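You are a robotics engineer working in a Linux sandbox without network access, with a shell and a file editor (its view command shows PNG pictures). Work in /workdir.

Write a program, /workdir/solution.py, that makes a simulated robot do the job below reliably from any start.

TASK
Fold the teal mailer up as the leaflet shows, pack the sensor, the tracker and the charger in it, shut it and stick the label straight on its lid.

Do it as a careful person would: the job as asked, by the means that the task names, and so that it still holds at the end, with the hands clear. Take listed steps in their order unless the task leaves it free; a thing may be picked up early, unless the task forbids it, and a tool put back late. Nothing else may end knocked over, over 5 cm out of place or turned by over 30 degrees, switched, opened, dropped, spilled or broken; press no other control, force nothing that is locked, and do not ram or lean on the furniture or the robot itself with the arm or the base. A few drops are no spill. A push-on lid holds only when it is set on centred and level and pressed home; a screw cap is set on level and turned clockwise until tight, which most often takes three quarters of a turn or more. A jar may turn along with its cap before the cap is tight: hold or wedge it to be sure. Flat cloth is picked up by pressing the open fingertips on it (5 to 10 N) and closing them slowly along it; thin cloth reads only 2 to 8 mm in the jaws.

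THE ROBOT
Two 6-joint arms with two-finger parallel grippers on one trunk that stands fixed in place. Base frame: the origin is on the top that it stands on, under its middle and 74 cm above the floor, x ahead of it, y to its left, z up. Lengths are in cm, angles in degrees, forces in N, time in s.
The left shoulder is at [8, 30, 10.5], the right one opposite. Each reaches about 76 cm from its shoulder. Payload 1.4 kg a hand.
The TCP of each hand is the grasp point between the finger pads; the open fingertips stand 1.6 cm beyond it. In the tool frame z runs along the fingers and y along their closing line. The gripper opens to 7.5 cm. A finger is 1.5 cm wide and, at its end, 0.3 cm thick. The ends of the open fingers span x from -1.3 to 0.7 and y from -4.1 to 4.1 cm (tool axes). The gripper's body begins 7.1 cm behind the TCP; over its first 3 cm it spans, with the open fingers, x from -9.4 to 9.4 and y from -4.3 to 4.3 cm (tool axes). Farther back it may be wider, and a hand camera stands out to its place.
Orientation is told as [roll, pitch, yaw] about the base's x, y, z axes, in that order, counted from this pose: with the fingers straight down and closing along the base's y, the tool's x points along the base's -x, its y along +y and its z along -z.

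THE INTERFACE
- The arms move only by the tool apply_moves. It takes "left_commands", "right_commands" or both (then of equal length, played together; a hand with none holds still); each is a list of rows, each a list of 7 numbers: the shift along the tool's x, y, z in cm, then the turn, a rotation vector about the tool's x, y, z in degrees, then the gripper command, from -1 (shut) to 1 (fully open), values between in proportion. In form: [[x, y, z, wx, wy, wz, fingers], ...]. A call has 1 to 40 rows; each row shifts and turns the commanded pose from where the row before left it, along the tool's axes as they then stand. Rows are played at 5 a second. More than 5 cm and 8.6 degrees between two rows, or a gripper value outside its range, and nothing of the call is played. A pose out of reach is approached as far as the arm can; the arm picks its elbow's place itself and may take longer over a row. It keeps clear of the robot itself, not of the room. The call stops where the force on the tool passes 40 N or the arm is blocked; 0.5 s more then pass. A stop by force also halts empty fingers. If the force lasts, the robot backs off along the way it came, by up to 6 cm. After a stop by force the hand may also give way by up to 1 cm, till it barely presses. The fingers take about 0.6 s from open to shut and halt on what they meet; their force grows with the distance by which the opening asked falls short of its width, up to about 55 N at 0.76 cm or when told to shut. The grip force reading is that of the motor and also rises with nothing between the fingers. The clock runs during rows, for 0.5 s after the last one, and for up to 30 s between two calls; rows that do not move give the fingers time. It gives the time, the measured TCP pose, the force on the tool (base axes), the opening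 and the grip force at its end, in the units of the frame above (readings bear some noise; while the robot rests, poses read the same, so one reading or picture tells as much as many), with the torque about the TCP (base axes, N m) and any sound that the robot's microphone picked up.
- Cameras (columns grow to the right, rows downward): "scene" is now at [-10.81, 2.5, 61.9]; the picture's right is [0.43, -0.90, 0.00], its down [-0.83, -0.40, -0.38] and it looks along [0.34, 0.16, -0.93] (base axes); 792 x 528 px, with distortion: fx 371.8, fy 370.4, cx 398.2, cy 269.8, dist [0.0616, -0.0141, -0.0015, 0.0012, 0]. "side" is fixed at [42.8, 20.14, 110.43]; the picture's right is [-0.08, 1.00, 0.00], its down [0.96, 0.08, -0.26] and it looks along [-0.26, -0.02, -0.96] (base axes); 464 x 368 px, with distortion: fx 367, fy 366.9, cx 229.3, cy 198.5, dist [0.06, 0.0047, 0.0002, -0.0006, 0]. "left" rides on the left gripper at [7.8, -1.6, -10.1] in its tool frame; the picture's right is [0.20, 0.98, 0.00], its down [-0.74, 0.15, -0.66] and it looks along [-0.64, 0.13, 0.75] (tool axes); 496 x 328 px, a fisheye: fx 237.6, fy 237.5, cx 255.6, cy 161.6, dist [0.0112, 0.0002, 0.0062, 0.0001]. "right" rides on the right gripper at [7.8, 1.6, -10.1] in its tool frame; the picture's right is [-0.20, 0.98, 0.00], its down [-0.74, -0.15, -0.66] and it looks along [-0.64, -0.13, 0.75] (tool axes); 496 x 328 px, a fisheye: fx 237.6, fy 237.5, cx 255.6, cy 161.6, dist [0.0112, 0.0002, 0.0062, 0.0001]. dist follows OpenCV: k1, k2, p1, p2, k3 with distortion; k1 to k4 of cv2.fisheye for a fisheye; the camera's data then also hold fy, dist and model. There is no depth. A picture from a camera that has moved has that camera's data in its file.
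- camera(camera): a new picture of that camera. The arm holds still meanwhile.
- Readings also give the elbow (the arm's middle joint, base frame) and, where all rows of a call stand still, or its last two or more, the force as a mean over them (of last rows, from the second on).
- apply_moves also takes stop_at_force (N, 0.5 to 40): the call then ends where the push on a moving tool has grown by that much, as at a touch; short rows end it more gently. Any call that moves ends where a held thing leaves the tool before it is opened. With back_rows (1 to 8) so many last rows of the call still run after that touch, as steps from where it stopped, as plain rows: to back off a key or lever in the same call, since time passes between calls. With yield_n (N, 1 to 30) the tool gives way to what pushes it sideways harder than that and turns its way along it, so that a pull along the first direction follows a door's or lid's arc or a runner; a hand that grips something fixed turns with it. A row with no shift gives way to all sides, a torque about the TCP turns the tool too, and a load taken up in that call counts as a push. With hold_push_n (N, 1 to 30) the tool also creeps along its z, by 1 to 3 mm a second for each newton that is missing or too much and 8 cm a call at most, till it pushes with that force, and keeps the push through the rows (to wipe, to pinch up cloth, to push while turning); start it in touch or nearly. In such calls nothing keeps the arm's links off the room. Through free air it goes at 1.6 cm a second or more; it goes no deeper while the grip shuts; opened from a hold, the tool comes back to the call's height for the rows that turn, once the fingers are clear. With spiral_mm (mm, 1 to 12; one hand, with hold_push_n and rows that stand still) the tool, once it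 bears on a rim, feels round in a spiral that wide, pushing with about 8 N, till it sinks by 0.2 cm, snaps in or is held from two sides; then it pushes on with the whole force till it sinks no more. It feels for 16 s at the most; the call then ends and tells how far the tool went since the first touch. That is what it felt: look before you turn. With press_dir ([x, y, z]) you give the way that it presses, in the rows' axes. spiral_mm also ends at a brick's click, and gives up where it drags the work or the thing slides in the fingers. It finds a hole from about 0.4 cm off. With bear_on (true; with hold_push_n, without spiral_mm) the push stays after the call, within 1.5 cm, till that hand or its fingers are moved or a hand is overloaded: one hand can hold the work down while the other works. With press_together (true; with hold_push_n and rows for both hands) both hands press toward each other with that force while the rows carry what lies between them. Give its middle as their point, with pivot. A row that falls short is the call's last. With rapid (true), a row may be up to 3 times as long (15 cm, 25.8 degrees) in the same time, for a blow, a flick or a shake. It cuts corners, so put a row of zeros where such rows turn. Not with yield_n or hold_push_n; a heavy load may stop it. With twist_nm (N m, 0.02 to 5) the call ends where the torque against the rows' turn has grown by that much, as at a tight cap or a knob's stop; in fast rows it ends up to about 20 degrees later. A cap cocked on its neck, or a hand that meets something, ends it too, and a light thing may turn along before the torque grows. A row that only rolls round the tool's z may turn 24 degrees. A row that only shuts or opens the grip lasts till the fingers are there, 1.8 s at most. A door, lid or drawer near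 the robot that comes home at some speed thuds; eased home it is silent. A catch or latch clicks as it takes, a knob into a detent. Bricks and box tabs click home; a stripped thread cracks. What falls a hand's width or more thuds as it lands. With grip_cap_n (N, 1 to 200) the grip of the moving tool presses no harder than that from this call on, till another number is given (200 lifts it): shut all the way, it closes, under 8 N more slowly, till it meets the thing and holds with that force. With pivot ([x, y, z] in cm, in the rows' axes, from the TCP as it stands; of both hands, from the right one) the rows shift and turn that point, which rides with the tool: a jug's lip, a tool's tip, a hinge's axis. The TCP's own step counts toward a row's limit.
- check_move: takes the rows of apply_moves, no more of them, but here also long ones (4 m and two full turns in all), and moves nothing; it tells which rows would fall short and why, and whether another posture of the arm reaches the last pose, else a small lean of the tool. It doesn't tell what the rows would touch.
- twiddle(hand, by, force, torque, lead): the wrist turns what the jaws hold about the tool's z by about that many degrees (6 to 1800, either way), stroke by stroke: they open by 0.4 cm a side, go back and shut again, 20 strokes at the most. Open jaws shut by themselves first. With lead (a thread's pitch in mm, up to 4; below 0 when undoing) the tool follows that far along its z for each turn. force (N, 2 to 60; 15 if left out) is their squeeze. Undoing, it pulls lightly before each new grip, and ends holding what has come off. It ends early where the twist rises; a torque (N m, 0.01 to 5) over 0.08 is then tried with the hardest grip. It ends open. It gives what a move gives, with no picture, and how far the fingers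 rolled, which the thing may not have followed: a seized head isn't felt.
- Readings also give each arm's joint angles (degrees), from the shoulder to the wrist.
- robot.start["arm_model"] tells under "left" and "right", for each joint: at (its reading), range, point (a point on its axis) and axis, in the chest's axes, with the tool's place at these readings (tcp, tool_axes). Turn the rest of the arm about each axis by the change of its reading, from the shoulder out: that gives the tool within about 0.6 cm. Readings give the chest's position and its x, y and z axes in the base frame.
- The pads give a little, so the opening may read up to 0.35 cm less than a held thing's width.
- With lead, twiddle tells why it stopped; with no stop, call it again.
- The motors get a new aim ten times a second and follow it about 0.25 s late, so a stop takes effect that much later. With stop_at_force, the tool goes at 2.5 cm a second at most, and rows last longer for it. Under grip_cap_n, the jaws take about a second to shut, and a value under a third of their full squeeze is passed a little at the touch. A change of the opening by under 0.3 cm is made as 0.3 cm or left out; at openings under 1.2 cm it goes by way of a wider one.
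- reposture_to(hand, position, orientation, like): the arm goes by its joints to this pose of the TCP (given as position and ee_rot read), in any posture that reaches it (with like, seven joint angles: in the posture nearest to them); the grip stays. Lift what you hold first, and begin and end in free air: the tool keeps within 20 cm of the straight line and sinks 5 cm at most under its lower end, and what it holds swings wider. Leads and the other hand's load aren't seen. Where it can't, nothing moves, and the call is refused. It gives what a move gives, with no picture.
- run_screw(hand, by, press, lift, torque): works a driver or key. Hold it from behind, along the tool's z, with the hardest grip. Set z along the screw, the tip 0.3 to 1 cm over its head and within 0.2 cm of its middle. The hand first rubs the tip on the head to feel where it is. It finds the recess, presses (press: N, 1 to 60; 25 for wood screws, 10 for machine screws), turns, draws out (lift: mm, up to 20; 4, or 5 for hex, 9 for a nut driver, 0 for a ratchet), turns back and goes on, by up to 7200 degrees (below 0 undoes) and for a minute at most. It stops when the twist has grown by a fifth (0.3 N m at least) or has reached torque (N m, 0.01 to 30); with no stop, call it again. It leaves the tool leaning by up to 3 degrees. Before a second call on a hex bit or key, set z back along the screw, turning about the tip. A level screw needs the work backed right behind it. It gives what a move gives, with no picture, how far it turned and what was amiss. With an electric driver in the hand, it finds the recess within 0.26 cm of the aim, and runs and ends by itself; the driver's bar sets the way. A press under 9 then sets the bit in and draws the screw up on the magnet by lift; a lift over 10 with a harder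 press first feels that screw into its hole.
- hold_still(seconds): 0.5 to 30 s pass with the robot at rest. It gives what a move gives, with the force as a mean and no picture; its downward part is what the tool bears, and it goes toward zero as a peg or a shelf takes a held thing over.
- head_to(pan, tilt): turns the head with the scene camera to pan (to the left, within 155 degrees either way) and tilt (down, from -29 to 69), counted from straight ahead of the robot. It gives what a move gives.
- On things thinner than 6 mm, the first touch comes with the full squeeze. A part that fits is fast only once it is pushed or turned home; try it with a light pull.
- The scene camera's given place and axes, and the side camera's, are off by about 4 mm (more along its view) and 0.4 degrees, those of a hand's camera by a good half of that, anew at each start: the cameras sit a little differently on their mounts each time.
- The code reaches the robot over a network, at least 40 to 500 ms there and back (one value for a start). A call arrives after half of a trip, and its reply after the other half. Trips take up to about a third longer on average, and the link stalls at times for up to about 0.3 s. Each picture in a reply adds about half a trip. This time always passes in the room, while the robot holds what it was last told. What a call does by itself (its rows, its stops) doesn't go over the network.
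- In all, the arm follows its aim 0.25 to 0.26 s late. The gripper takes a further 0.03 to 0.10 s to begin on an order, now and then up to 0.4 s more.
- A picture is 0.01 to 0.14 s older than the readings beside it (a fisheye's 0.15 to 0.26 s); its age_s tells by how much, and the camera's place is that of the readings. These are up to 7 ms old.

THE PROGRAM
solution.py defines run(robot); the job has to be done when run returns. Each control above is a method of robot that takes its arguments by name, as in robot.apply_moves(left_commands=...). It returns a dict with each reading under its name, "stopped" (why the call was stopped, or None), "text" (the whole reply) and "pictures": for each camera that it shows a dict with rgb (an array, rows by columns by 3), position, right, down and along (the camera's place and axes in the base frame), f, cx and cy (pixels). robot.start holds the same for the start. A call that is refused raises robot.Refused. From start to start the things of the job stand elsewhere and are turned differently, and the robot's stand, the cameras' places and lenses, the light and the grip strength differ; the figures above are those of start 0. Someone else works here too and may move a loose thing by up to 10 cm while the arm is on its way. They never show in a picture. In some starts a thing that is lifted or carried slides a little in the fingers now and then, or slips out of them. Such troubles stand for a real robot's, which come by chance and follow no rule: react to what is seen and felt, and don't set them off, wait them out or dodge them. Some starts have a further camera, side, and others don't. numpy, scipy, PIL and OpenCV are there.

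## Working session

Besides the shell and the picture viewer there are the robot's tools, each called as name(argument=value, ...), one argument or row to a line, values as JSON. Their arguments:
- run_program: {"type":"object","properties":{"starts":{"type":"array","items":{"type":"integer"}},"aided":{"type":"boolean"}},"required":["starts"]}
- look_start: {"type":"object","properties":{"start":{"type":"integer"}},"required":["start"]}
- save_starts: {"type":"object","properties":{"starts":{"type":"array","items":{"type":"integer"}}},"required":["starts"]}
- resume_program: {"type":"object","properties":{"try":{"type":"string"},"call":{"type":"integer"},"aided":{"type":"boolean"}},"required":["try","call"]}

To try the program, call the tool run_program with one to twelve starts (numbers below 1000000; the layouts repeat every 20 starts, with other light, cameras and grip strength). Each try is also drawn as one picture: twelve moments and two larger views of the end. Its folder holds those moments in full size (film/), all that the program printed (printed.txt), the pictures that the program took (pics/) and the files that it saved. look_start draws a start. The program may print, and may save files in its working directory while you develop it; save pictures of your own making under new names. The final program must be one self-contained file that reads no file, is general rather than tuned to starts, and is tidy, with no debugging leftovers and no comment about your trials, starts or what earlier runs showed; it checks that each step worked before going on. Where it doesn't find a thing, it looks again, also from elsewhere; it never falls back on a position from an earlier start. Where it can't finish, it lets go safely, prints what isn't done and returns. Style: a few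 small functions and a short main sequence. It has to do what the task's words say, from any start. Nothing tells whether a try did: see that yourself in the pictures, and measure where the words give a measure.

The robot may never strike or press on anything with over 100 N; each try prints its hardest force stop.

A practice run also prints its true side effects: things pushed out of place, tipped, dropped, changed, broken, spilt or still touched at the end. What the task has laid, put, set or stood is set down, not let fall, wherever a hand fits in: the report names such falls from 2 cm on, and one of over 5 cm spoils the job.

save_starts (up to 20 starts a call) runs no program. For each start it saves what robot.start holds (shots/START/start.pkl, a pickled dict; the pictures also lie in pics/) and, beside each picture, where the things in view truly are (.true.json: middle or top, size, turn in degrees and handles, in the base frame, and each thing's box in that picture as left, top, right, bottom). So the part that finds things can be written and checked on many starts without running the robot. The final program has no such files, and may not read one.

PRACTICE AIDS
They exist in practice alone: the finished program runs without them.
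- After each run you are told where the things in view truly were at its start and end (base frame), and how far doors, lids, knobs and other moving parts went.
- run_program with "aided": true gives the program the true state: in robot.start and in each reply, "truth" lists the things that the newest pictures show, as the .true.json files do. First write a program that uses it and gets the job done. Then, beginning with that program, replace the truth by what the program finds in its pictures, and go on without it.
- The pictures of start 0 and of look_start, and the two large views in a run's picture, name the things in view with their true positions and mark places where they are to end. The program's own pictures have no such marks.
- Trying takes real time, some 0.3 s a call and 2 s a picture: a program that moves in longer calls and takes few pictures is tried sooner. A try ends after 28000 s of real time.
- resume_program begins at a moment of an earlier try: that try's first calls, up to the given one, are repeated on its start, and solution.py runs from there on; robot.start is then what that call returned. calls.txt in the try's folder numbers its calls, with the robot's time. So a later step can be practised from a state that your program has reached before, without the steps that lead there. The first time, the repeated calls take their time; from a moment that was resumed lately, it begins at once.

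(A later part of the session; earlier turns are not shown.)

```bash
cd /workdir; ls -la --time-style=full-iso runs/046_start3/ runs/046_start3/pics | awk '{print $7,$9}' | sort | tail -22 | cut -c1-8,19-60 | tr '\n' ';'; echo; for s in 0 6 8 10 12 13 15; do ls -la --time-style=full-iso runs/046_start$s/ | awk '{print $7,$9}' | grep -E 'fit|ck_(8_1|9_0).pkl' | sort | tail -6 | cut -c1-8,19-60 | tr '\n' ';'; echo; done; ls -la runs/046_start3/.link
```

```text
09:15:05 ck_6_2.pkl;09:15:05 ck_6_2.mark;09:15:28 fit_0465.jpg;09:16:03 fit_0474.jpg;09:16:10 ck_6_3.pkl;09:16:10 ck_6_3.mark;09:16:21 fit_0479.jpg;09:17:15 fit_0497.jpg;09:17:16 ck_7_1.pkl;09:17:16 ck_7_1.mark;09:18:01 fit_0510.jpg;09:41:15 fit_0526.jpg;09:45:23 .;09:45:23 ..;09:45:23 ck_8_1.pkl;09:45:23 ck_8_1.mark;09:45:23 log.pkl;09:45:54 .;09:45:54 pics;09:45:55 log.txt;09:45:55 .link;10:11:49 ..;
09:19:19 fit_0565.jpg;09:20:02 fit_0578.jpg;09:20:52 fit_0591.jpg;09:20:55 ck_8_1.pkl;09:21:40 fit_0612.jpg;09:21:42 ck_9_0.pkl;
09:19:00 fit_0487.jpg;09:19:42 fit_0499.jpg;09:20:33 fit_0510.jpg;09:20:36 ck_8_1.pkl;09:21:27 fit_0531.jpg;09:21:30 ck_9_0.pkl;
09:17:12 fit_0466.jpg;09:18:03 fit_0481.jpg;09:18:48 fit_0492.jpg;09:18:51 ck_8_1.pkl;09:19:28 fit_0513.jpg;09:19:31 ck_9_0.pkl;
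09:17:21 fit_0468.jpg;09:18:08 fit_0478.jpg;09:18:54 fit_0489.jpg;09:18:57 ck_8_1.pkl;09:19:33 fit_0510.jpg;09:19:35 ck_9_0.pkl;
09:19:51 fit_0559.jpg;09:20:35 fit_0572.jpg;09:21:24 fit_0583.jpg;09:21:27 ck_8_1.pkl;09:22:09 fit_0604.jpg;09:22:12 ck_9_0.pkl;
09:18:12 fit_0485.jpg;09:19:00 fit_0497.jpg;09:19:47 fit_0510.jpg;09:19:50 ck_8_1.pkl;09:20:41 fit_0532.jpg;09:20:44 ck_9_0.pkl;
09:18:39 fit_0486.jpg;09:19:18 fit_0497.jpg;09:20:03 fit_0508.jpg;09:20:06 ck_8_1.pkl;09:20:58 fit_0529.jpg;09:21:01 ck_9_0.pkl;
total 6132
drwxr-xr-x 2 agent agent 36864 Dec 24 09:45 .
drwxr-xr-x 4 agent agent  4096 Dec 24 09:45 ..
-rw-r--r-- 1 agent agent  5659 Jan  1  1970 answer0
-rw-r--r-- 1 agent agent  4172 Jan  1  1970 answer1
-rw-r--r-- 1 agent agent  2736 Jan  1  1970 answer10
-rw-r--r-- 1 agent agent  4308 Jan  1  1970 answer100
-rw-r--r-- 1 agent agent  4262 Jan  1  1970 answer101
-rw-r--r-- 1 agent agent  2695 Jan  1  1970 answer102
-rw-r--r-- 1 agent agent  4352 Jan  1  1970 answer103
-rw-r--r-- 1 agent agent  4327 Jan  1  1970 answer104
-rw-r--r-- 1 agent agent  4355 Jan  1  1970 answer105
-rw-r--r-- 1 agent agent  2778 Jan  1  1970 answer106
-rw-r--r-- 1 agent agent  4289 Jan  1  1970 answer107
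-rw-r--r-- 1 agent agent  4321 Jan  1  1970 answer108
-rw-r--r-- 1 agent agent  4315 Jan  1  1970 answer109
-rw-r--r-- 1 agent agent  2738 Jan  1  1970 answer11
-rw-r--r-- 1 agent agent  2752 Jan  1  1970 answer110
-rw-r--r-- 1 agent agent  4309 Jan  1  1970 answer111
-rw-r--r-- 1 agent agent  4317 Jan  1  1970 answer112
-rw-r--r-- 1 agent agent  4338 Jan  1  1970 answer113
-rw-r--r-- 1 agent agent  2769 Jan  1  1970 answer114
-rw-r--r-- 1 agent agent  4440 Jan  1  1970 answer115
-rw-r--r-- 1 agent agent  4442 Jan  1  1970 answer116
-rw-r--r-- 1 agent agent  4296 Jan  1  1970 answer117
-rw-r--r-- 1 agent agent  2723 Jan  1  1970 answer118
-rw-r--r-- 1 agent agent  4428 Jan  1  1970 answer119
-rw-r--r-- 1 agent agent  4603 Jan  1  1970 answer12
-rw-r--r-- 1 agent agent  4460 Jan  1  1970 answer120
-rw-r--r-- 1 agent agent  4498 Jan  1  1970 answer121
-rw-r--r-- 1 agent agent  4341 Jan  1  1970 answer122
-rw-r--r-- 1 agent agent  4336 Jan  1  1970 answer123
-rw-r--r-- 1 agent agent  4332 Jan  1  1970 answer124
-rw-r--r-- 1 agent agent  4346 Jan  1  1970 answer125
-rw-r--r-- 1 agent agent  4383 Jan  1  1970 answer126
-rw-r--r-- 1 agent agent  4343 Jan  1  1970 answer127
-rw-r--r-- 1 agent agent  4341 Jan  1  1970 answer128
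-rw-r--r-- 1 agent agent  4337 Jan  1  1970 answer129
-rw-r--r-- 1 agent agent  2738 Jan  1  1970 answer13
-rw-r--r-- 1 agent agent  4347 Jan  1  1970 answer130
-rw-r--r-- 1 agent agent  4374 Jan  1  1970 answer131
-rw-r--r-- 1 agent agent  4342 Jan  1  1970 answer132
-rw-r--r-- 1 agent agent  4456 Jan  1  1970 answer133
-rw-r--r-- 1 agent agent  4482 Jan  1  1970 answer134
-rw-r--r-- 1 agent agent  2773 Jan  1  1970 answer135
-rw-r--r-- 1 agent agent  4378 Jan  1  1970 answer136
-rw-r--r-- 1 agent agent  4323 Jan  1  1970 answer137
-rw-r--r-- 1 agent agent  4317 Jan  1  1970 answer138
-rw-r--r-- 1 agent agent  2746 Jan  1  1970 answer139
-rw-r--r-- 1 agent agent  2740 Jan  1  1970 answer14
-rw-r--r-- 1 agent agent  4307 Jan  1  1970 answer140
-rw-r--r-- 1 agent agent  4309 Jan  1  1970 answer141
-rw-r--r-- 1 agent agent  4466 Jan  1  1970 answer142
-rw-r--r-- 1 agent agent  4322 Jan  1  1970 answer143
-rw-r--r-- 1 agent agent  4324 Jan  1  1970 answer144
-rw-r--r-- 1 agent agent  4330 Jan  1  1970 answer145
-rw-r--r-- 1 agent agent  4330 Jan  1  1970 answer146
-rw-r--r-- 1 agent agent  4322 Jan  1  1970 answer147
-rw-r--r-- 1 agent agent  4319 Jan  1  1970 answer148
-rw-r--r-- 1 agent agent  4395 Jan  1  1970 answer149
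-rw-r--r-- 1 agent agent  4470 Jan  1  1970 answer15
-rw-r--r-- 1 agent agent  2830 Jan  1  1970 answer150
-rw-r--r-- 1 agent agent  4449 Jan  1  1970 answer151
-rw-r--r-- 1 agent agent  4451 Jan  1  1970 answer152
-rw-r--r-- 1 agent agent  2742 Jan  1  1970 answer153
-rw-r--r-- 1 agent agent  4368 Jan  1  1970 answer154
-rw-r--r-- 1 agent agent  4397 Jan  1  1970 answer155
-rw-r--r-- 1 agent agent  4389 Jan  1  1970 answer156
-rw-r--r-- 1 agent agent  4377 Jan  1  1970 answer157
-rw-r--r-- 1 agent agent  4402 Jan  1  1970 answer158
-rw-r--r-- 1 agent agent  4400 Jan  1  1970 answer159
-rw-r--r-- 1 agent agent  2763 Jan  1  1970 answer16
-rw-r--r-- 1 agent agent  4395 Jan  1  1970 answer160
-rw-r--r-- 1 agent agent  4396 Jan  1  1970 answer161
-rw-r--r-- 1 agent agent  4402 Jan  1  1970 answer162
-rw-r--r-- 1 agent agent  4407 Jan  1  1970 answer163
-rw-r--r-- 1 agent agent  4398 Jan  1  1970 answer164
-rw-r--r-- 1 agent agent  4399 Jan  1  1970 answer165
-rw-r--r-- 1 agent agent  4398 Jan  1  1970 answer166
-rw-r--r-- 1 agent agent  4400 Jan  1  1970 answer167
-rw-r--r-- 1 agent agent  4430 Jan  1  1970 answer168
-rw-r--r-- 1 agent agent  4331 Jan  1  1970 answer169
-rw-r--r-- 1 agent agent  2763 Jan  1  1970 answer17
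-rw-r--r-- 1 agent agent  4390 Jan  1  1970 answer170
-rw-r--r-- 1 agent agent  4523 Jan  1  1970 answer171
-rw-r--r-- 1 agent agent  2814 Jan  1  1970 answer172
-rw-r--r-- 1 agent agent  4411 Jan  1  1970 answer173
-rw-r--r-- 1 agent agent  4357 Jan  1  1970 answer174
-rw-r--r-- 1 agent agent  2782 Jan  1  1970 answer175
-rw-r--r-- 1 agent agent  4313 Jan  1  1970 answer176
-rw-r--r-- 1 agent agent  4313 Jan  1  1970 answer177
-rw-r--r-- 1 agent agent  4309 Jan  1  1970 answer178
-rw-r--r-- 1 agent agent  4475 Jan  1  1970 answer179
-rw-r--r-- 1 agent agent  4362 Jan  1  1970 answer18
-rw-r--r-- 1 agent agent  4335 Jan  1  1970 answer180
-rw-r--r-- 1 agent agent  4343 Jan  1  1970 answer181
-rw-r--r-- 1 agent agent  4337 Jan  1  1970 answer182
-rw-r--r-- 1 agent agent  4329 Jan  1  1970 answer183
-rw-r--r-- 1 agent agent  4320 Jan  1  1970 answer184
-rw-r--r-- 1 agent agent  4350 Jan  1  1970 answer185
-rw-r--r-- 1 agent agent  4418 Jan  1  1970 answer186
-rw-r--r-- 1 agent agent  2839 Jan  1  1970 answer187
-rw-r--r-- 1 agent agent  4358 Jan  1  1970 answer188
-rw-r--r-- 1 agent agent  4362 Jan  1  1970 answer189
-rw-r--r-- 1 agent agent  2763 Jan  1  1970 answer19
-rw-r--r-- 1 agent agent  2779 Jan  1  1970 answer190
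-rw-r--r-- 1 agent agent  4389 Jan  1  1970 answer191
-rw-r--r-- 1 agent agent  4440 Jan  1  1970 answer192
-rw-r--r-- 1 agent agent  4476 Jan  1  1970 answer193
-rw-r--r-- 1 agent agent  4438 Jan  1  1970 answer194
-rw-r--r-- 1 agent agent  4603 Jan  1  1970 answer195
-rw-r--r-- 1 agent agent  4383 Jan  1  1970 answer196
-rw-r--r-- 1 agent agent  2778 Jan  1  1970 answer197
-rw-r--r-- 1 agent agent  4411 Jan  1  1970 answer198
-rw-r--r-- 1 agent agent  4405 Jan  1  1970 answer199
-rw-r--r-- 1 agent agent  2743 Jan  1  1970 answer2
-rw-r--r-- 1 agent agent  2770 Jan  1  1970 answer20
-rw-r--r-- 1 agent agent  4397 Jan  1  1970 answer200
-rw-r--r-- 1 agent agent  4448 Jan  1  1970 answer201
-rw-r--r-- 1 agent agent  4450 Jan  1  1970 answer202
-rw-r--r-- 1 agent agent  4445 Jan  1  1970 answer203
-rw-r--r-- 1 agent agent  4604 Jan  1  1970 answer204
-rw-r--r-- 1 agent agent  4406 Jan  1  1970 answer205
-rw-r--r-- 1 agent agent  2791 Jan  1  1970 answer206
-rw-r--r-- 1 agent agent  4440 Jan  1  1970 answer207
-rw-r--r-- 1 agent agent  4403 Jan  1  1970 answer208
-rw-r--r-- 1 agent agent  4435 Jan  1  1970 answer209
-rw-r--r-- 1 agent agent  4355 Jan  1  1970 answer21
-rw-r--r-- 1 agent agent  4445 Jan  1  1970 answer210
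-rw-r--r-- 1 agent agent  4550 Jan  1  1970 answer211
-rw-r--r-- 1 agent agent  2843 Jan  1  1970 answer212
-rw-r--r-- 1 agent agent  4442 Jan  1  1970 answer213
-rw-r--r-- 1 agent agent  4337 Jan  1  1970 answer214
-rw-r--r-- 1 agent agent  4349 Jan  1  1970 answer215
-rw-r--r-- 1 agent agent  2770 Jan  1  1970 answer216
-rw-r--r-- 1 agent agent  4381 Jan  1  1970 answer217
-rw-r--r-- 1 agent agent  4477 Jan  1  1970 answer218
-rw-r--r-- 1 agent agent  4483 Jan  1  1970 answer219
-rw-r--r-- 1 agent agent  4357 Jan  1  1970 answer22
-rw-r--r-- 1 agent agent  4438 Jan  1  1970 answer220
-rw-r--r-- 1 agent agent  4612 Jan  1  1970 answer221
-rw-r--r-- 1 agent agent  4406 Jan  1  1970 answer222
-rw-r--r-- 1 agent agent  2791 Jan  1  1970 answer223
-rw-r--r-- 1 agent agent  4431 Jan  1  1970 answer224
-rw-r--r-- 1 agent agent  4401 Jan  1  1970 answer225
-rw-r--r-- 1 agent agent  4371 Jan  1  1970 answer226
-rw-r--r-- 1 agent agent  4445 Jan  1  1970 answer227
-rw-r--r-- 1 agent agent  4441 Jan  1  1970 answer228
-rw-r--r-- 1 agent agent  4439 Jan  1  1970 answer229
-rw-r--r-- 1 agent agent  2780 Jan  1  1970 answer23
-rw-r--r-- 1 agent agent  4437 Jan  1  1970 answer230
-rw-r--r-- 1 agent agent  4596 Jan  1  1970 answer231
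-rw-r--r-- 1 agent agent  4377 Jan  1  1970 answer232
-rw-r--r-- 1 agent agent  2760 Jan  1  1970 answer233
-rw-r--r-- 1 agent agent  4411 Jan  1  1970 answer234
-rw-r--r-- 1 agent agent  4392 Jan  1  1970 answer235
-rw-r--r-- 1 agent agent  4421 Jan  1  1970 answer236
-rw-r--r-- 1 agent agent  4426 Jan  1  1970 answer237
-rw-r--r-- 1 agent agent  4531 Jan  1  1970 answer238
-rw-r--r-- 1 agent agent  2818 Jan  1  1970 answer239
-rw-r--r-- 1 agent agent  4355 Jan  1  1970 answer24
-rw-r--r-- 1 agent agent  4417 Jan  1  1970 answer240
-rw-r--r-- 1 agent agent  4448 Jan  1  1970 answer241
-rw-r--r-- 1 agent agent  4316 Jan  1  1970 answer242
-rw-r--r-- 1 agent agent  2727 Jan  1  1970 answer243
-rw-r--r-- 1 agent agent  4358 Jan  1  1970 answer244
-rw-r--r-- 1 agent agent  4320 Jan  1  1970 answer245
-rw-r--r-- 1 agent agent  4318 Jan  1  1970 answer246
-rw-r--r-- 1 agent agent  4324 Jan  1  1970 answer247
-rw-r--r-- 1 agent agent  4322 Jan  1  1970 answer248
-rw-r--r-- 1 agent agent  4345 Jan  1  1970 answer249
-rw-r--r-- 1 agent agent  4351 Jan  1  1970 answer25
-rw-r--r-- 1 agent agent  4339 Jan  1  1970 answer250
-rw-r--r-- 1 agent agent  4341 Jan  1  1970 answer251
-rw-r--r-- 1 agent agent  4330 Jan  1  1970 answer252
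-rw-r--r-- 1 agent agent  4365 Jan  1  1970 answer253
-rw-r--r-- 1 agent agent  4358 Jan  1  1970 answer254
-rw-r--r-- 1 agent agent  4351 Jan  1  1970 answer255
-rw-r--r-- 1 agent agent  4338 Jan  1  1970 answer256
-rw-r--r-- 1 agent agent  4342 Jan  1  1970 answer257
-rw-r--r-- 1 agent agent  4344 Jan  1  1970 answer258
-rw-r--r-- 1 agent agent  4340 Jan  1  1970 answer259
-rw-r--r-- 1 agent agent  4347 Jan  1  1970 answer26
-rw-r--r-- 1 agent agent  4342 Jan  1  1970 answer260
-rw-r--r-- 1 agent agent  4348 Jan  1  1970 answer261
-rw-r--r-- 1 agent agent  4345 Jan  1  1970 answer262
-rw-r--r-- 1 agent agent  4652 Jan  1  1970 answer263
-rw-r--r-- 1 agent agent  4689 Jan  1  1970 answer264
-rw-r--r-- 1 agent agent  2770 Jan  1  1970 answer265
-rw-r--r-- 1 agent agent  4349 Jan  1  1970 answer266
-rw-r--r-- 1 agent agent  4511 Jan  1  1970 answer267
-rw-r--r-- 1 agent agent  4357 Jan  1  1970 answer268
-rw-r--r-- 1 agent agent  4511 Jan  1  1970 answer269
-rw-r--r-- 1 agent agent  4351 Jan  1  1970 answer27
-rw-r--r-- 1 agent agent  2770 Jan  1  1970 answer270
-rw-r--r-- 1 agent agent  4349 Jan  1  1970 answer271
-rw-r--r-- 1 agent agent  4515 Jan  1  1970 answer272
-rw-r--r-- 1 agent agent  4358 Jan  1  1970 answer273
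-rw-r--r-- 1 agent agent  4383 Jan  1  1970 answer274
-rw-r--r-- 1 agent agent  4528 Jan  1  1970 answer275
-rw-r--r-- 1 agent agent  2833 Jan  1  1970 answer276
-rw-r--r-- 1 agent agent  4418 Jan  1  1970 answer277
-rw-r--r-- 1 agent agent  4475 Jan  1  1970 answer278
-rw-r--r-- 1 agent agent  4483 Jan  1  1970 answer279
-rw-r--r-- 1 agent agent  4523 Jan  1  1970 answer28
-rw-r--r-- 1 agent agent  2768 Jan  1  1970 answer280
-rw-r--r-- 1 agent agent  4363 Jan  1  1970 answer281
-rw-r--r-- 1 agent agent  4331 Jan  1  1970 answer282
-rw-r--r-- 1 agent agent  4331 Jan  1  1970 answer283
-rw-r--r-- 1 agent agent  4325 Jan  1  1970 answer284
-rw-r--r-- 1 agent agent  4323 Jan  1  1970 answer285
-rw-r--r-- 1 agent agent  4342 Jan  1  1970 answer286
-rw-r--r-- 1 agent agent  4337 Jan  1  1970 answer287
-rw-r--r-- 1 agent agent  4337 Jan  1  1970 answer288
-rw-r--r-- 1 agent agent  4331 Jan  1  1970 answer289
-rw-r--r-- 1 agent agent  4363 Jan  1  1970 answer29
-rw-r--r-- 1 agent agent  4337 Jan  1  1970 answer290
-rw-r--r-- 1 agent agent  4370 Jan  1  1970 answer291
-rw-r--r-- 1 agent agent  4363 Jan  1  1970 answer292
-rw-r--r-- 1 agent agent  4350 Jan  1  1970 answer293
-rw-r--r-- 1 agent agent  4396 Jan  1  1970 answer294
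-rw-r--r-- 1 agent agent  4396 Jan  1  1970 answer295
-rw-r--r-- 1 agent agent  4390 Jan  1  1970 answer296
-rw-r--r-- 1 agent agent  4398 Jan  1  1970 answer297
-rw-r--r-- 1 agent agent  4396 Jan  1  1970 answer298
-rw-r--r-- 1 agent agent  4704 Jan  1  1970 answer299
-rw-r--r-- 1 agent agent  4641 Jan  1  1970 answer3
-rw-r--r-- 1 agent agent  4385 Jan  1  1970 answer30
-rw-r--r-- 1 agent agent  4513 Jan  1  1970 answer300
-rw-r--r-- 1 agent agent  4913 Jan  1  1970 answer301
-rw-r--r-- 1 agent agent  4536 Jan  1  1970 answer302
-rw-r--r-- 1 agent agent  2813 Jan  1  1970 answer303
-rw-r--r-- 1 agent agent  4390 Jan  1  1970 answer304
-rw-r--r-- 1 agent agent  4548 Jan  1  1970 answer305
-rw-r--r-- 1 agent agent  4392 Jan  1  1970 answer306
-rw-r--r-- 1 agent agent  4545 Jan  1  1970 answer307
-rw-r--r-- 1 agent agent  2812 Jan  1  1970 answer308
-rw-r--r-- 1 agent agent  4395 Jan  1  1970 answer309
-rw-r--r-- 1 agent agent  4391 Jan  1  1970 answer31
-rw-r--r-- 1 agent agent  4539 Jan  1  1970 answer310
-rw-r--r-- 1 agent agent  4357 Jan  1  1970 answer311
-rw-r--r-- 1 agent agent  4382 Jan  1  1970 answer312
-rw-r--r-- 1 agent agent  4527 Jan  1  1970 answer313
-rw-r--r-- 1 agent agent  2822 Jan  1  1970 answer314
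-rw-r--r-- 1 agent agent  4415 Jan  1  1970 answer315
-rw-r--r-- 1 agent agent  4313 Jan  1  1970 answer316
-rw-r--r-- 1 agent agent  4305 Jan  1  1970 answer317
-rw-r--r-- 1 agent agent  2738 Jan  1  1970 answer318
-rw-r--r-- 1 agent agent  4335 Jan  1  1970 answer319
-rw-r--r-- 1 agent agent  4385 Jan  1  1970 answer32
-rw-r--r-- 1 agent agent  4307 Jan  1  1970 answer320
-rw-r--r-- 1 agent agent  4311 Jan  1  1970 answer321
-rw-r--r-- 1 agent agent  4465 Jan  1  1970 answer322
-rw-r--r-- 1 agent agent  4335 Jan  1  1970 answer323
-rw-r--r-- 1 agent agent  4337 Jan  1  1970 answer324
-rw-r--r-- 1 agent agent  4329 Jan  1  1970 answer325
< truncated lines 265-784 >
...24 09:06 call317
-rw-r--r-- 1 agent agent    62 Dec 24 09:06 call318
-rw-r--r-- 1 agent agent   623 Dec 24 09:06 call319
-rw-r--r-- 1 agent agent   426 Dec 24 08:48 call32
-rw-r--r-- 1 agent agent   322 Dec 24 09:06 call320
-rw-r--r-- 1 agent agent   325 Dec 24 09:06 call321
-rw-r--r-- 1 agent agent   443 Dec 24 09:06 call322
-rw-r--r-- 1 agent agent  1402 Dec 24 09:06 call323
-rw-r--r-- 1 agent agent   297 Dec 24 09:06 call324
-rw-r--r-- 1 agent agent   379 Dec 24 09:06 call325
-rw-r--r-- 1 agent agent   747 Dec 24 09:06 call326
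-rw-r--r-- 1 agent agent  2519 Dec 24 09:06 call327
-rw-r--r-- 1 agent agent    62 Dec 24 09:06 call328
-rw-r--r-- 1 agent agent  2490 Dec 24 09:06 call329
-rw-r--r-- 1 agent agent   292 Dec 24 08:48 call33
-rw-r--r-- 1 agent agent   322 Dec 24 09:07 call330
-rw-r--r-- 1 agent agent    62 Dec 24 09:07 call331
-rw-r--r-- 1 agent agent   639 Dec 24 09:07 call332
-rw-r--r-- 1 agent agent   326 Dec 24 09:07 call333
-rw-r--r-- 1 agent agent   447 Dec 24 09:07 call334
-rw-r--r-- 1 agent agent  3038 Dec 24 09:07 call335
-rw-r--r-- 1 agent agent    62 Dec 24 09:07 call336
-rw-r--r-- 1 agent agent   625 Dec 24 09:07 call337
-rw-r--r-- 1 agent agent   452 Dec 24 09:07 call338
-rw-r--r-- 1 agent agent  3318 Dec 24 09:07 call339
-rw-r--r-- 1 agent agent   293 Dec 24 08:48 call34
-rw-r--r-- 1 agent agent    61 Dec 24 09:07 call340
-rw-r--r-- 1 agent agent    62 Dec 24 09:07 call341
-rw-r--r-- 1 agent agent  1875 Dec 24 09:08 call342
-rw-r--r-- 1 agent agent   590 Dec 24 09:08 call343
-rw-r--r-- 1 agent agent   741 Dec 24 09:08 call344
-rw-r--r-- 1 agent agent  4947 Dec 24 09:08 call345
-rw-r--r-- 1 agent agent    62 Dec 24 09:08 call346
-rw-r--r-- 1 agent agent    63 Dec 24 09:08 call347
-rw-r--r-- 1 agent agent  4887 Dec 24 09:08 call348
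-rw-r--r-- 1 agent agent   323 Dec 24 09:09 call349
-rw-r--r-- 1 agent agent   565 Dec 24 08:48 call35
-rw-r--r-- 1 agent agent    62 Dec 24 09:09 call350
-rw-r--r-- 1 agent agent   623 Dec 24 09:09 call351
-rw-r--r-- 1 agent agent   452 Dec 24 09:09 call352
-rw-r--r-- 1 agent agent  2289 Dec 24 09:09 call353
-rw-r--r-- 1 agent agent   577 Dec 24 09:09 call354
-rw-r--r-- 1 agent agent   297 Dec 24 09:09 call355
-rw-r--r-- 1 agent agent   297 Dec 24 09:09 call356
-rw-r--r-- 1 agent agent   433 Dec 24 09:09 call357
-rw-r--r-- 1 agent agent   747 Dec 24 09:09 call358
-rw-r--r-- 1 agent agent  2502 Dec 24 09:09 call359
-rw-r--r-- 1 agent agent  1034 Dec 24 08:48 call36
-rw-r--r-- 1 agent agent    62 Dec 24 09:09 call360
-rw-r--r-- 1 agent agent  2509 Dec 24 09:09 call361
-rw-r--r-- 1 agent agent   328 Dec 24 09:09 call362
-rw-r--r-- 1 agent agent    62 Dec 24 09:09 call363
-rw-r--r-- 1 agent agent   631 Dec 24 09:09 call364
-rw-r--r-- 1 agent agent   436 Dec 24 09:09 call365
-rw-r--r-- 1 agent agent  3084 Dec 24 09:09 call366
-rw-r--r-- 1 agent agent    62 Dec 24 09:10 call367
-rw-r--r-- 1 agent agent   617 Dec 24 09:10 call368
-rw-r--r-- 1 agent agent   327 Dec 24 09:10 call369
-rw-r--r-- 1 agent agent  3949 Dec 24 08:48 call37
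-rw-r--r-- 1 agent agent   455 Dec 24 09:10 call370
-rw-r--r-- 1 agent agent  3473 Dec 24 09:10 call371
-rw-r--r-- 1 agent agent    61 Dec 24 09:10 call372
-rw-r--r-- 1 agent agent    62 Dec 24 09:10 call373
-rw-r--r-- 1 agent agent  1843 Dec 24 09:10 call374
-rw-r--r-- 1 agent agent   590 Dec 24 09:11 call375
-rw-r--r-- 1 agent agent   740 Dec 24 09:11 call376
-rw-r--r-- 1 agent agent  4951 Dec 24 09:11 call377
-rw-r--r-- 1 agent agent    62 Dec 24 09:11 call378
-rw-r--r-- 1 agent agent    63 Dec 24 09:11 call379
-rw-r--r-- 1 agent agent    62 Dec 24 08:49 call38
-rw-r--r-- 1 agent agent  5561 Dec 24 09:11 call380
-rw-r--r-- 1 agent agent   324 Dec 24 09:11 call381
-rw-r--r-- 1 agent agent    62 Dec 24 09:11 call382
-rw-r--r-- 1 agent agent   616 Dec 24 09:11 call383
-rw-r--r-- 1 agent agent   326 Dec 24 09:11 call384
-rw-r--r-- 1 agent agent   452 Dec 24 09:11 call385
-rw-r--r-- 1 agent agent  3365 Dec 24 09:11 call386
-rw-r--r-- 1 agent agent    61 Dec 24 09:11 call387
-rw-r--r-- 1 agent agent    62 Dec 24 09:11 call388
-rw-r--r-- 1 agent agent  1437 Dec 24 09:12 call389
-rw-r--r-- 1 agent agent    62 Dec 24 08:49 call39
-rw-r--r-- 1 agent agent   586 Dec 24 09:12 call390
-rw-r--r-- 1 agent agent  2505 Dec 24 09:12 call391
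-rw-r--r-- 1 agent agent    62 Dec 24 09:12 call392
-rw-r--r-- 1 agent agent    63 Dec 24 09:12 call393
-rw-r--r-- 1 agent agent  1716 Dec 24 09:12 call394
-rw-r--r-- 1 agent agent   287 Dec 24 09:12 call395
-rw-r--r-- 1 agent agent    62 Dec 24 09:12 call396
-rw-r--r-- 1 agent agent  2511 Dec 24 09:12 call397
-rw-r--r-- 1 agent agent   321 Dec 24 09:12 call398
-rw-r--r-- 1 agent agent    62 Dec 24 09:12 call399
-rw-r--r-- 1 agent agent    61 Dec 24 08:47 call4
-rw-r--r-- 1 agent agent    63 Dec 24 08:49 call40
-rw-r--r-- 1 agent agent   685 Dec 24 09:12 call400
-rw-r--r-- 1 agent agent   444 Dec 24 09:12 call401
-rw-r--r-- 1 agent agent   864 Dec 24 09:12 call402
-rw-r--r-- 1 agent agent   280 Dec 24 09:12 call403
-rw-r--r-- 1 agent agent   293 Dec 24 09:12 call404
-rw-r--r-- 1 agent agent   297 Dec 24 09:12 call405
-rw-r--r-- 1 agent agent   431 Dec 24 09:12 call406
-rw-r--r-- 1 agent agent   748 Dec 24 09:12 call407
-rw-r--r-- 1 agent agent  4556 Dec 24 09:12 call408
-rw-r--r-- 1 agent agent    62 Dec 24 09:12 call409
-rw-r--r-- 1 agent agent    62 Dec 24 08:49 call41
-rw-r--r-- 1 agent agent    62 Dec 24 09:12 call410
-rw-r--r-- 1 agent agent  1672 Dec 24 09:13 call411
-rw-r--r-- 1 agent agent  3382 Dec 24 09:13 call412
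-rw-r--r-- 1 agent agent    62 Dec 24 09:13 call413
-rw-r--r-- 1 agent agent   611 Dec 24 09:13 call414
-rw-r--r-- 1 agent agent   324 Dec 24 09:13 call415
-rw-r--r-- 1 agent agent   954 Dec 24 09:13 call416
-rw-r--r-- 1 agent agent   531 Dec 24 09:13 call417
-rw-r--r-- 1 agent agent   479 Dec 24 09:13 call418
-rw-r--r-- 1 agent agent    62 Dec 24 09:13 call419
-rw-r--r-- 1 agent agent  1662 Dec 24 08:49 call42
-rw-r--r-- 1 agent agent  5338 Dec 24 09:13 call420
-rw-r--r-- 1 agent agent  1224 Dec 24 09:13 call421
-rw-r--r-- 1 agent agent   326 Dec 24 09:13 call422
-rw-r--r-- 1 agent agent   431 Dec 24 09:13 call423
-rw-r--r-- 1 agent agent   301 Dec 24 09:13 call424
-rw-r--r-- 1 agent agent   301 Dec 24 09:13 call425
-rw-r--r-- 1 agent agent   290 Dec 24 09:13 call426
-rw-r--r-- 1 agent agent   542 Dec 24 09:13 call427
-rw-r--r-- 1 agent agent  1040 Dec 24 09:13 call428
-rw-r--r-- 1 agent agent   444 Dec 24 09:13 call429
-rw-r--r-- 1 agent agent  2741 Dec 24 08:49 call43
-rw-r--r-- 1 agent agent  4797 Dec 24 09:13 call430
-rw-r--r-- 1 agent agent    62 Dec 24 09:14 call431
-rw-r--r-- 1 agent agent    62 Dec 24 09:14 call432
-rw-r--r-- 1 agent agent    63 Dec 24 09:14 call433
-rw-r--r-- 1 agent agent    62 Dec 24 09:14 call434
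-rw-r--r-- 1 agent agent  1689 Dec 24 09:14 call435
-rw-r--r-- 1 agent agent  1733 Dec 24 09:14 call436
-rw-r--r-- 1 agent agent    62 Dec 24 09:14 call437
-rw-r--r-- 1 agent agent   631 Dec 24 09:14 call438
-rw-r--r-- 1 agent agent   323 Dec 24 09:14 call439
-rw-r--r-- 1 agent agent   291 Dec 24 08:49 call44
-rw-r--r-- 1 agent agent   948 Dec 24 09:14 call440
-rw-r--r-- 1 agent agent   535 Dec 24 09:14 call441
-rw-r--r-- 1 agent agent   545 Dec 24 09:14 call442
-rw-r--r-- 1 agent agent    62 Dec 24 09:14 call443
-rw-r--r-- 1 agent agent  4137 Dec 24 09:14 call444
-rw-r--r-- 1 agent agent   329 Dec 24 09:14 call445
-rw-r--r-- 1 agent agent   431 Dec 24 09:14 call446
-rw-r--r-- 1 agent agent   298 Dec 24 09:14 call447
-rw-r--r-- 1 agent agent   296 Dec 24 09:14 call448
-rw-r--r-- 1 agent agent   567 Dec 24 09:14 call449
-rw-r--r-- 1 agent agent   298 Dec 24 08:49 call45
-rw-r--r-- 1 agent agent   999 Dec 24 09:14 call450
-rw-r--r-- 1 agent agent   399 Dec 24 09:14 call451
-rw-r--r-- 1 agent agent  4836 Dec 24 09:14 call452
-rw-r--r-- 1 agent agent    62 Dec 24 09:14 call453
-rw-r--r-- 1 agent agent    62 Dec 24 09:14 call454
-rw-r--r-- 1 agent agent    63 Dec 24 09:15 call455
-rw-r--r-- 1 agent agent    62 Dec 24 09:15 call456
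-rw-r--r-- 1 agent agent  1694 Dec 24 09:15 call457
-rw-r--r-- 1 agent agent  1760 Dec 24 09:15 call458
-rw-r--r-- 1 agent agent    62 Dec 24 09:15 call459
-rw-r--r-- 1 agent agent    62 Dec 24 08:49 call46
-rw-r--r-- 1 agent agent   620 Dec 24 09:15 call460
-rw-r--r-- 1 agent agent   321 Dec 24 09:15 call461
-rw-r--r-- 1 agent agent   959 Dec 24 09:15 call462
-rw-r--r-- 1 agent agent   537 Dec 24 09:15 call463
-rw-r--r-- 1 agent agent   500 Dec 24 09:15 call464
-rw-r--r-- 1 agent agent    62 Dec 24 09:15 call465
-rw-r--r-- 1 agent agent  4380 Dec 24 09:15 call466
-rw-r--r-- 1 agent agent   333 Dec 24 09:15 call467
-rw-r--r-- 1 agent agent   433 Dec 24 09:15 call468
-rw-r--r-- 1 agent agent   295 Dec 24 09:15 call469
-rw-r--r-- 1 agent agent   628 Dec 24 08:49 call47
-rw-r--r-- 1 agent agent   558 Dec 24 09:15 call470
-rw-r--r-- 1 agent agent   952 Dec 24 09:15 call471
-rw-r--r-- 1 agent agent   404 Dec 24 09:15 call472
-rw-r--r-- 1 agent agent  4381 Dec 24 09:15 call473
-rw-r--r-- 1 agent agent    62 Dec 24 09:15 call474
-rw-r--r-- 1 agent agent    62 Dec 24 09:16 call475
-rw-r--r-- 1 agent agent    63 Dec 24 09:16 call476
-rw-r--r-- 1 agent agent 10861 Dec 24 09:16 call477
-rw-r--r-- 1 agent agent   536 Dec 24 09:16 call478
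-rw-r--r-- 1 agent agent    62 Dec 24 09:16 call479
-rw-r--r-- 1 agent agent   333 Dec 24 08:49 call48
-rw-r--r-- 1 agent agent   869 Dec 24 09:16 call480
-rw-r--r-- 1 agent agent  2113 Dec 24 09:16 call481
-rw-r--r-- 1 agent agent    61 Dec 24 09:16 call482
-rw-r--r-- 1 agent agent  1517 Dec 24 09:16 call483
-rw-r--r-- 1 agent agent  1239 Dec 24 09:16 call484
-rw-r--r-- 1 agent agent   654 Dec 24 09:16 call485
-rw-r--r-- 1 agent agent   658 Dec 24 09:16 call486
-rw-r--r-- 1 agent agent   654 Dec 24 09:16 call487
-rw-r--r-- 1 agent agent   660 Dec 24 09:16 call488
-rw-r--r-- 1 agent agent   659 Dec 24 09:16 call489
-rw-r--r-- 1 agent agent   310 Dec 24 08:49 call49
-rw-r--r-- 1 agent agent    61 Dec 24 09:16 call490
-rw-r--r-- 1 agent agent   847 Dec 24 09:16 call491
-rw-r--r-- 1 agent agent  1031 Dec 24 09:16 call492
-rw-r--r-- 1 agent agent    61 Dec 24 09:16 call493
-rw-r--r-- 1 agent agent    62 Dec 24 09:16 call494
-rw-r--r-- 1 agent agent  1086 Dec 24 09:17 call495
-rw-r--r-- 1 agent agent  4699 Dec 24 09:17 call496
-rw-r--r-- 1 agent agent    62 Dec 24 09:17 call497
-rw-r--r-- 1 agent agent    63 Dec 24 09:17 call498
-rw-r--r-- 1 agent agent  1726 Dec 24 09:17 call499
-rw-r--r-- 1 agent agent    62 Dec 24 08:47 call5
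-rw-r--r-- 1 agent agent   330 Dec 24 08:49 call50
-rw-r--r-- 1 agent agent    62 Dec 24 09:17 call500
-rw-r--r-- 1 agent agent  3916 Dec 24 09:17 call501
-rw-r--r-- 1 agent agent   292 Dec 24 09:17 call502
-rw-r--r-- 1 agent agent   289 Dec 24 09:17 call503
-rw-r--r-- 1 agent agent   294 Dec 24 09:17 call504
-rw-r--r-- 1 agent agent  2157 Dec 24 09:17 call505
-rw-r--r-- 1 agent agent   977 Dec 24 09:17 call506
-rw-r--r-- 1 agent agent  5365 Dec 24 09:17 call507
-rw-r--r-- 1 agent agent  1206 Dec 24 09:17 call508
-rw-r--r-- 1 agent agent   293 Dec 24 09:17 call509
-rw-r--r-- 1 agent agent   969 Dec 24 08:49 call51
-rw-r--r-- 1 agent agent    62 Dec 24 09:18 call510
-rw-r--r-- 1 agent agent   558 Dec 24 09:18 call511
-rw-r--r-- 1 agent agent   294 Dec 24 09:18 call512
-rw-r--r-- 1 agent agent   293 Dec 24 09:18 call513
-rw-r--r-- 1 agent agent  2105 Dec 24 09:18 call514
-rw-r--r-- 1 agent agent  2654 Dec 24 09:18 call515
-rw-r--r-- 1 agent agent   936 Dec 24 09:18 call516
-rw-r--r-- 1 agent agent   394 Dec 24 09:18 call517
-rw-r--r-- 1 agent agent  1111 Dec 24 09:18 call518
-rw-r--r-- 1 agent agent   749 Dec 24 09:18 call519
-rw-r--r-- 1 agent agent   531 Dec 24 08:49 call52
-rw-r--r-- 1 agent agent   627 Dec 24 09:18 call520
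-rw-r--r-- 1 agent agent 10499 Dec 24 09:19 call521
-rw-r--r-- 1 agent agent    63 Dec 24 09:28 call522
-rw-r--r-- 1 agent agent   190 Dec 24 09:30 call523
-rw-r--r-- 1 agent agent   189 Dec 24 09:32 call524
-rw-r--r-- 1 agent agent  4534 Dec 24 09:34 call525
-rw-r--r-- 1 agent agent    62 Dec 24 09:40 call526
-rw-r--r-- 1 agent agent    62 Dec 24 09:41 call527
-rw-r--r-- 1 agent agent    63 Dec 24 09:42 call528
-rw-r--r-- 1 agent agent    62 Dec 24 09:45 call529
-rw-r--r-- 1 agent agent  2824 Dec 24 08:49 call53
-rw-r--r-- 1 agent agent  4314 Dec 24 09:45 call530
-rw-r--r-- 1 agent agent   292 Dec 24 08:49 call54
-rw-r--r-- 1 agent agent   439 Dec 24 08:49 call55
-rw-r--r-- 1 agent agent   297 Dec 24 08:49 call56
-rw-r--r-- 1 agent agent   302 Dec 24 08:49 call57
-rw-r--r-- 1 agent agent   582 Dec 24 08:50 call58
-rw-r--r-- 1 agent agent   885 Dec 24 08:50 call59
-rw-r--r-- 1 agent agent  1483 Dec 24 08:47 call6
-rw-r--r-- 1 agent agent  1959 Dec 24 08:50 call60
-rw-r--r-- 1 agent agent    62 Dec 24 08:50 call61
-rw-r--r-- 1 agent agent    62 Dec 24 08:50 call62
-rw-r--r-- 1 agent agent    63 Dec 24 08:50 call63
-rw-r--r-- 1 agent agent    62 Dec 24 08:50 call64
-rw-r--r-- 1 agent agent  2716 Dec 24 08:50 call65
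-rw-r--r-- 1 agent agent   295 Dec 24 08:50 call66
-rw-r--r-- 1 agent agent    62 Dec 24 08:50 call67
-rw-r--r-- 1 agent agent   599 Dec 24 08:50 call68
-rw-r--r-- 1 agent agent   297 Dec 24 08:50 call69
-rw-r--r-- 1 agent agent    61 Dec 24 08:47 call7
-rw-r--r-- 1 agent agent   301 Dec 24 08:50 call70
-rw-r--r-- 1 agent agent   300 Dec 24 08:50 call71
-rw-r--r-- 1 agent agent  2628 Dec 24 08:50 call72
-rw-r--r-- 1 agent agent   706 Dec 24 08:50 call73
-rw-r--r-- 1 agent agent  2277 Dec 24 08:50 call74
-rw-r--r-- 1 agent agent    62 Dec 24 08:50 call75
-rw-r--r-- 1 agent agent    62 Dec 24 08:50 call76
-rw-r--r-- 1 agent agent    62 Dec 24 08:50 call77
-rw-r--r-- 1 agent agent  1673 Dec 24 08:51 call78
-rw-r--r-- 1 agent agent  2233 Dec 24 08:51 call79
-rw-r--r-- 1 agent agent    62 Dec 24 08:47 call8
-rw-r--r-- 1 agent agent   294 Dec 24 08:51 call80
-rw-r--r-- 1 agent agent   291 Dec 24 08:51 call81
-rw-r--r-- 1 agent agent    62 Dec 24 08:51 call82
-rw-r--r-- 1 agent agent   624 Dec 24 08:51 call83
-rw-r--r-- 1 agent agent   323 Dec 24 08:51 call84
-rw-r--r-- 1 agent agent   329 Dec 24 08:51 call85
-rw-r--r-- 1 agent agent   332 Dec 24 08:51 call86
-rw-r--r-- 1 agent agent   958 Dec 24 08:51 call87
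-rw-r--r-- 1 agent agent   532 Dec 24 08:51 call88
-rw-r--r-- 1 agent agent  2382 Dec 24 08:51 call89
-rw-r--r-- 1 agent agent  2028 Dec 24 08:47 call9
-rw-r--r-- 1 agent agent   295 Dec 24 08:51 call90
-rw-r--r-- 1 agent agent   433 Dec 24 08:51 call91
-rw-r--r-- 1 agent agent   298 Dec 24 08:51 call92
-rw-r--r-- 1 agent agent   571 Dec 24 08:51 call93
-rw-r--r-- 1 agent agent   896 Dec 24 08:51 call94
-rw-r--r-- 1 agent agent  1959 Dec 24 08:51 call95
-rw-r--r-- 1 agent agent    62 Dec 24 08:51 call96
-rw-r--r-- 1 agent agent    62 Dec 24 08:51 call97
-rw-r--r-- 1 agent agent    63 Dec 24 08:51 call98
-rw-r--r-- 1 agent agent  3100 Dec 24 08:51 call99
-rw-r--r-- 1 agent agent     6 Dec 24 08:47 pid
-rw-r--r-- 1 agent agent     0 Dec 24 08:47 up
```

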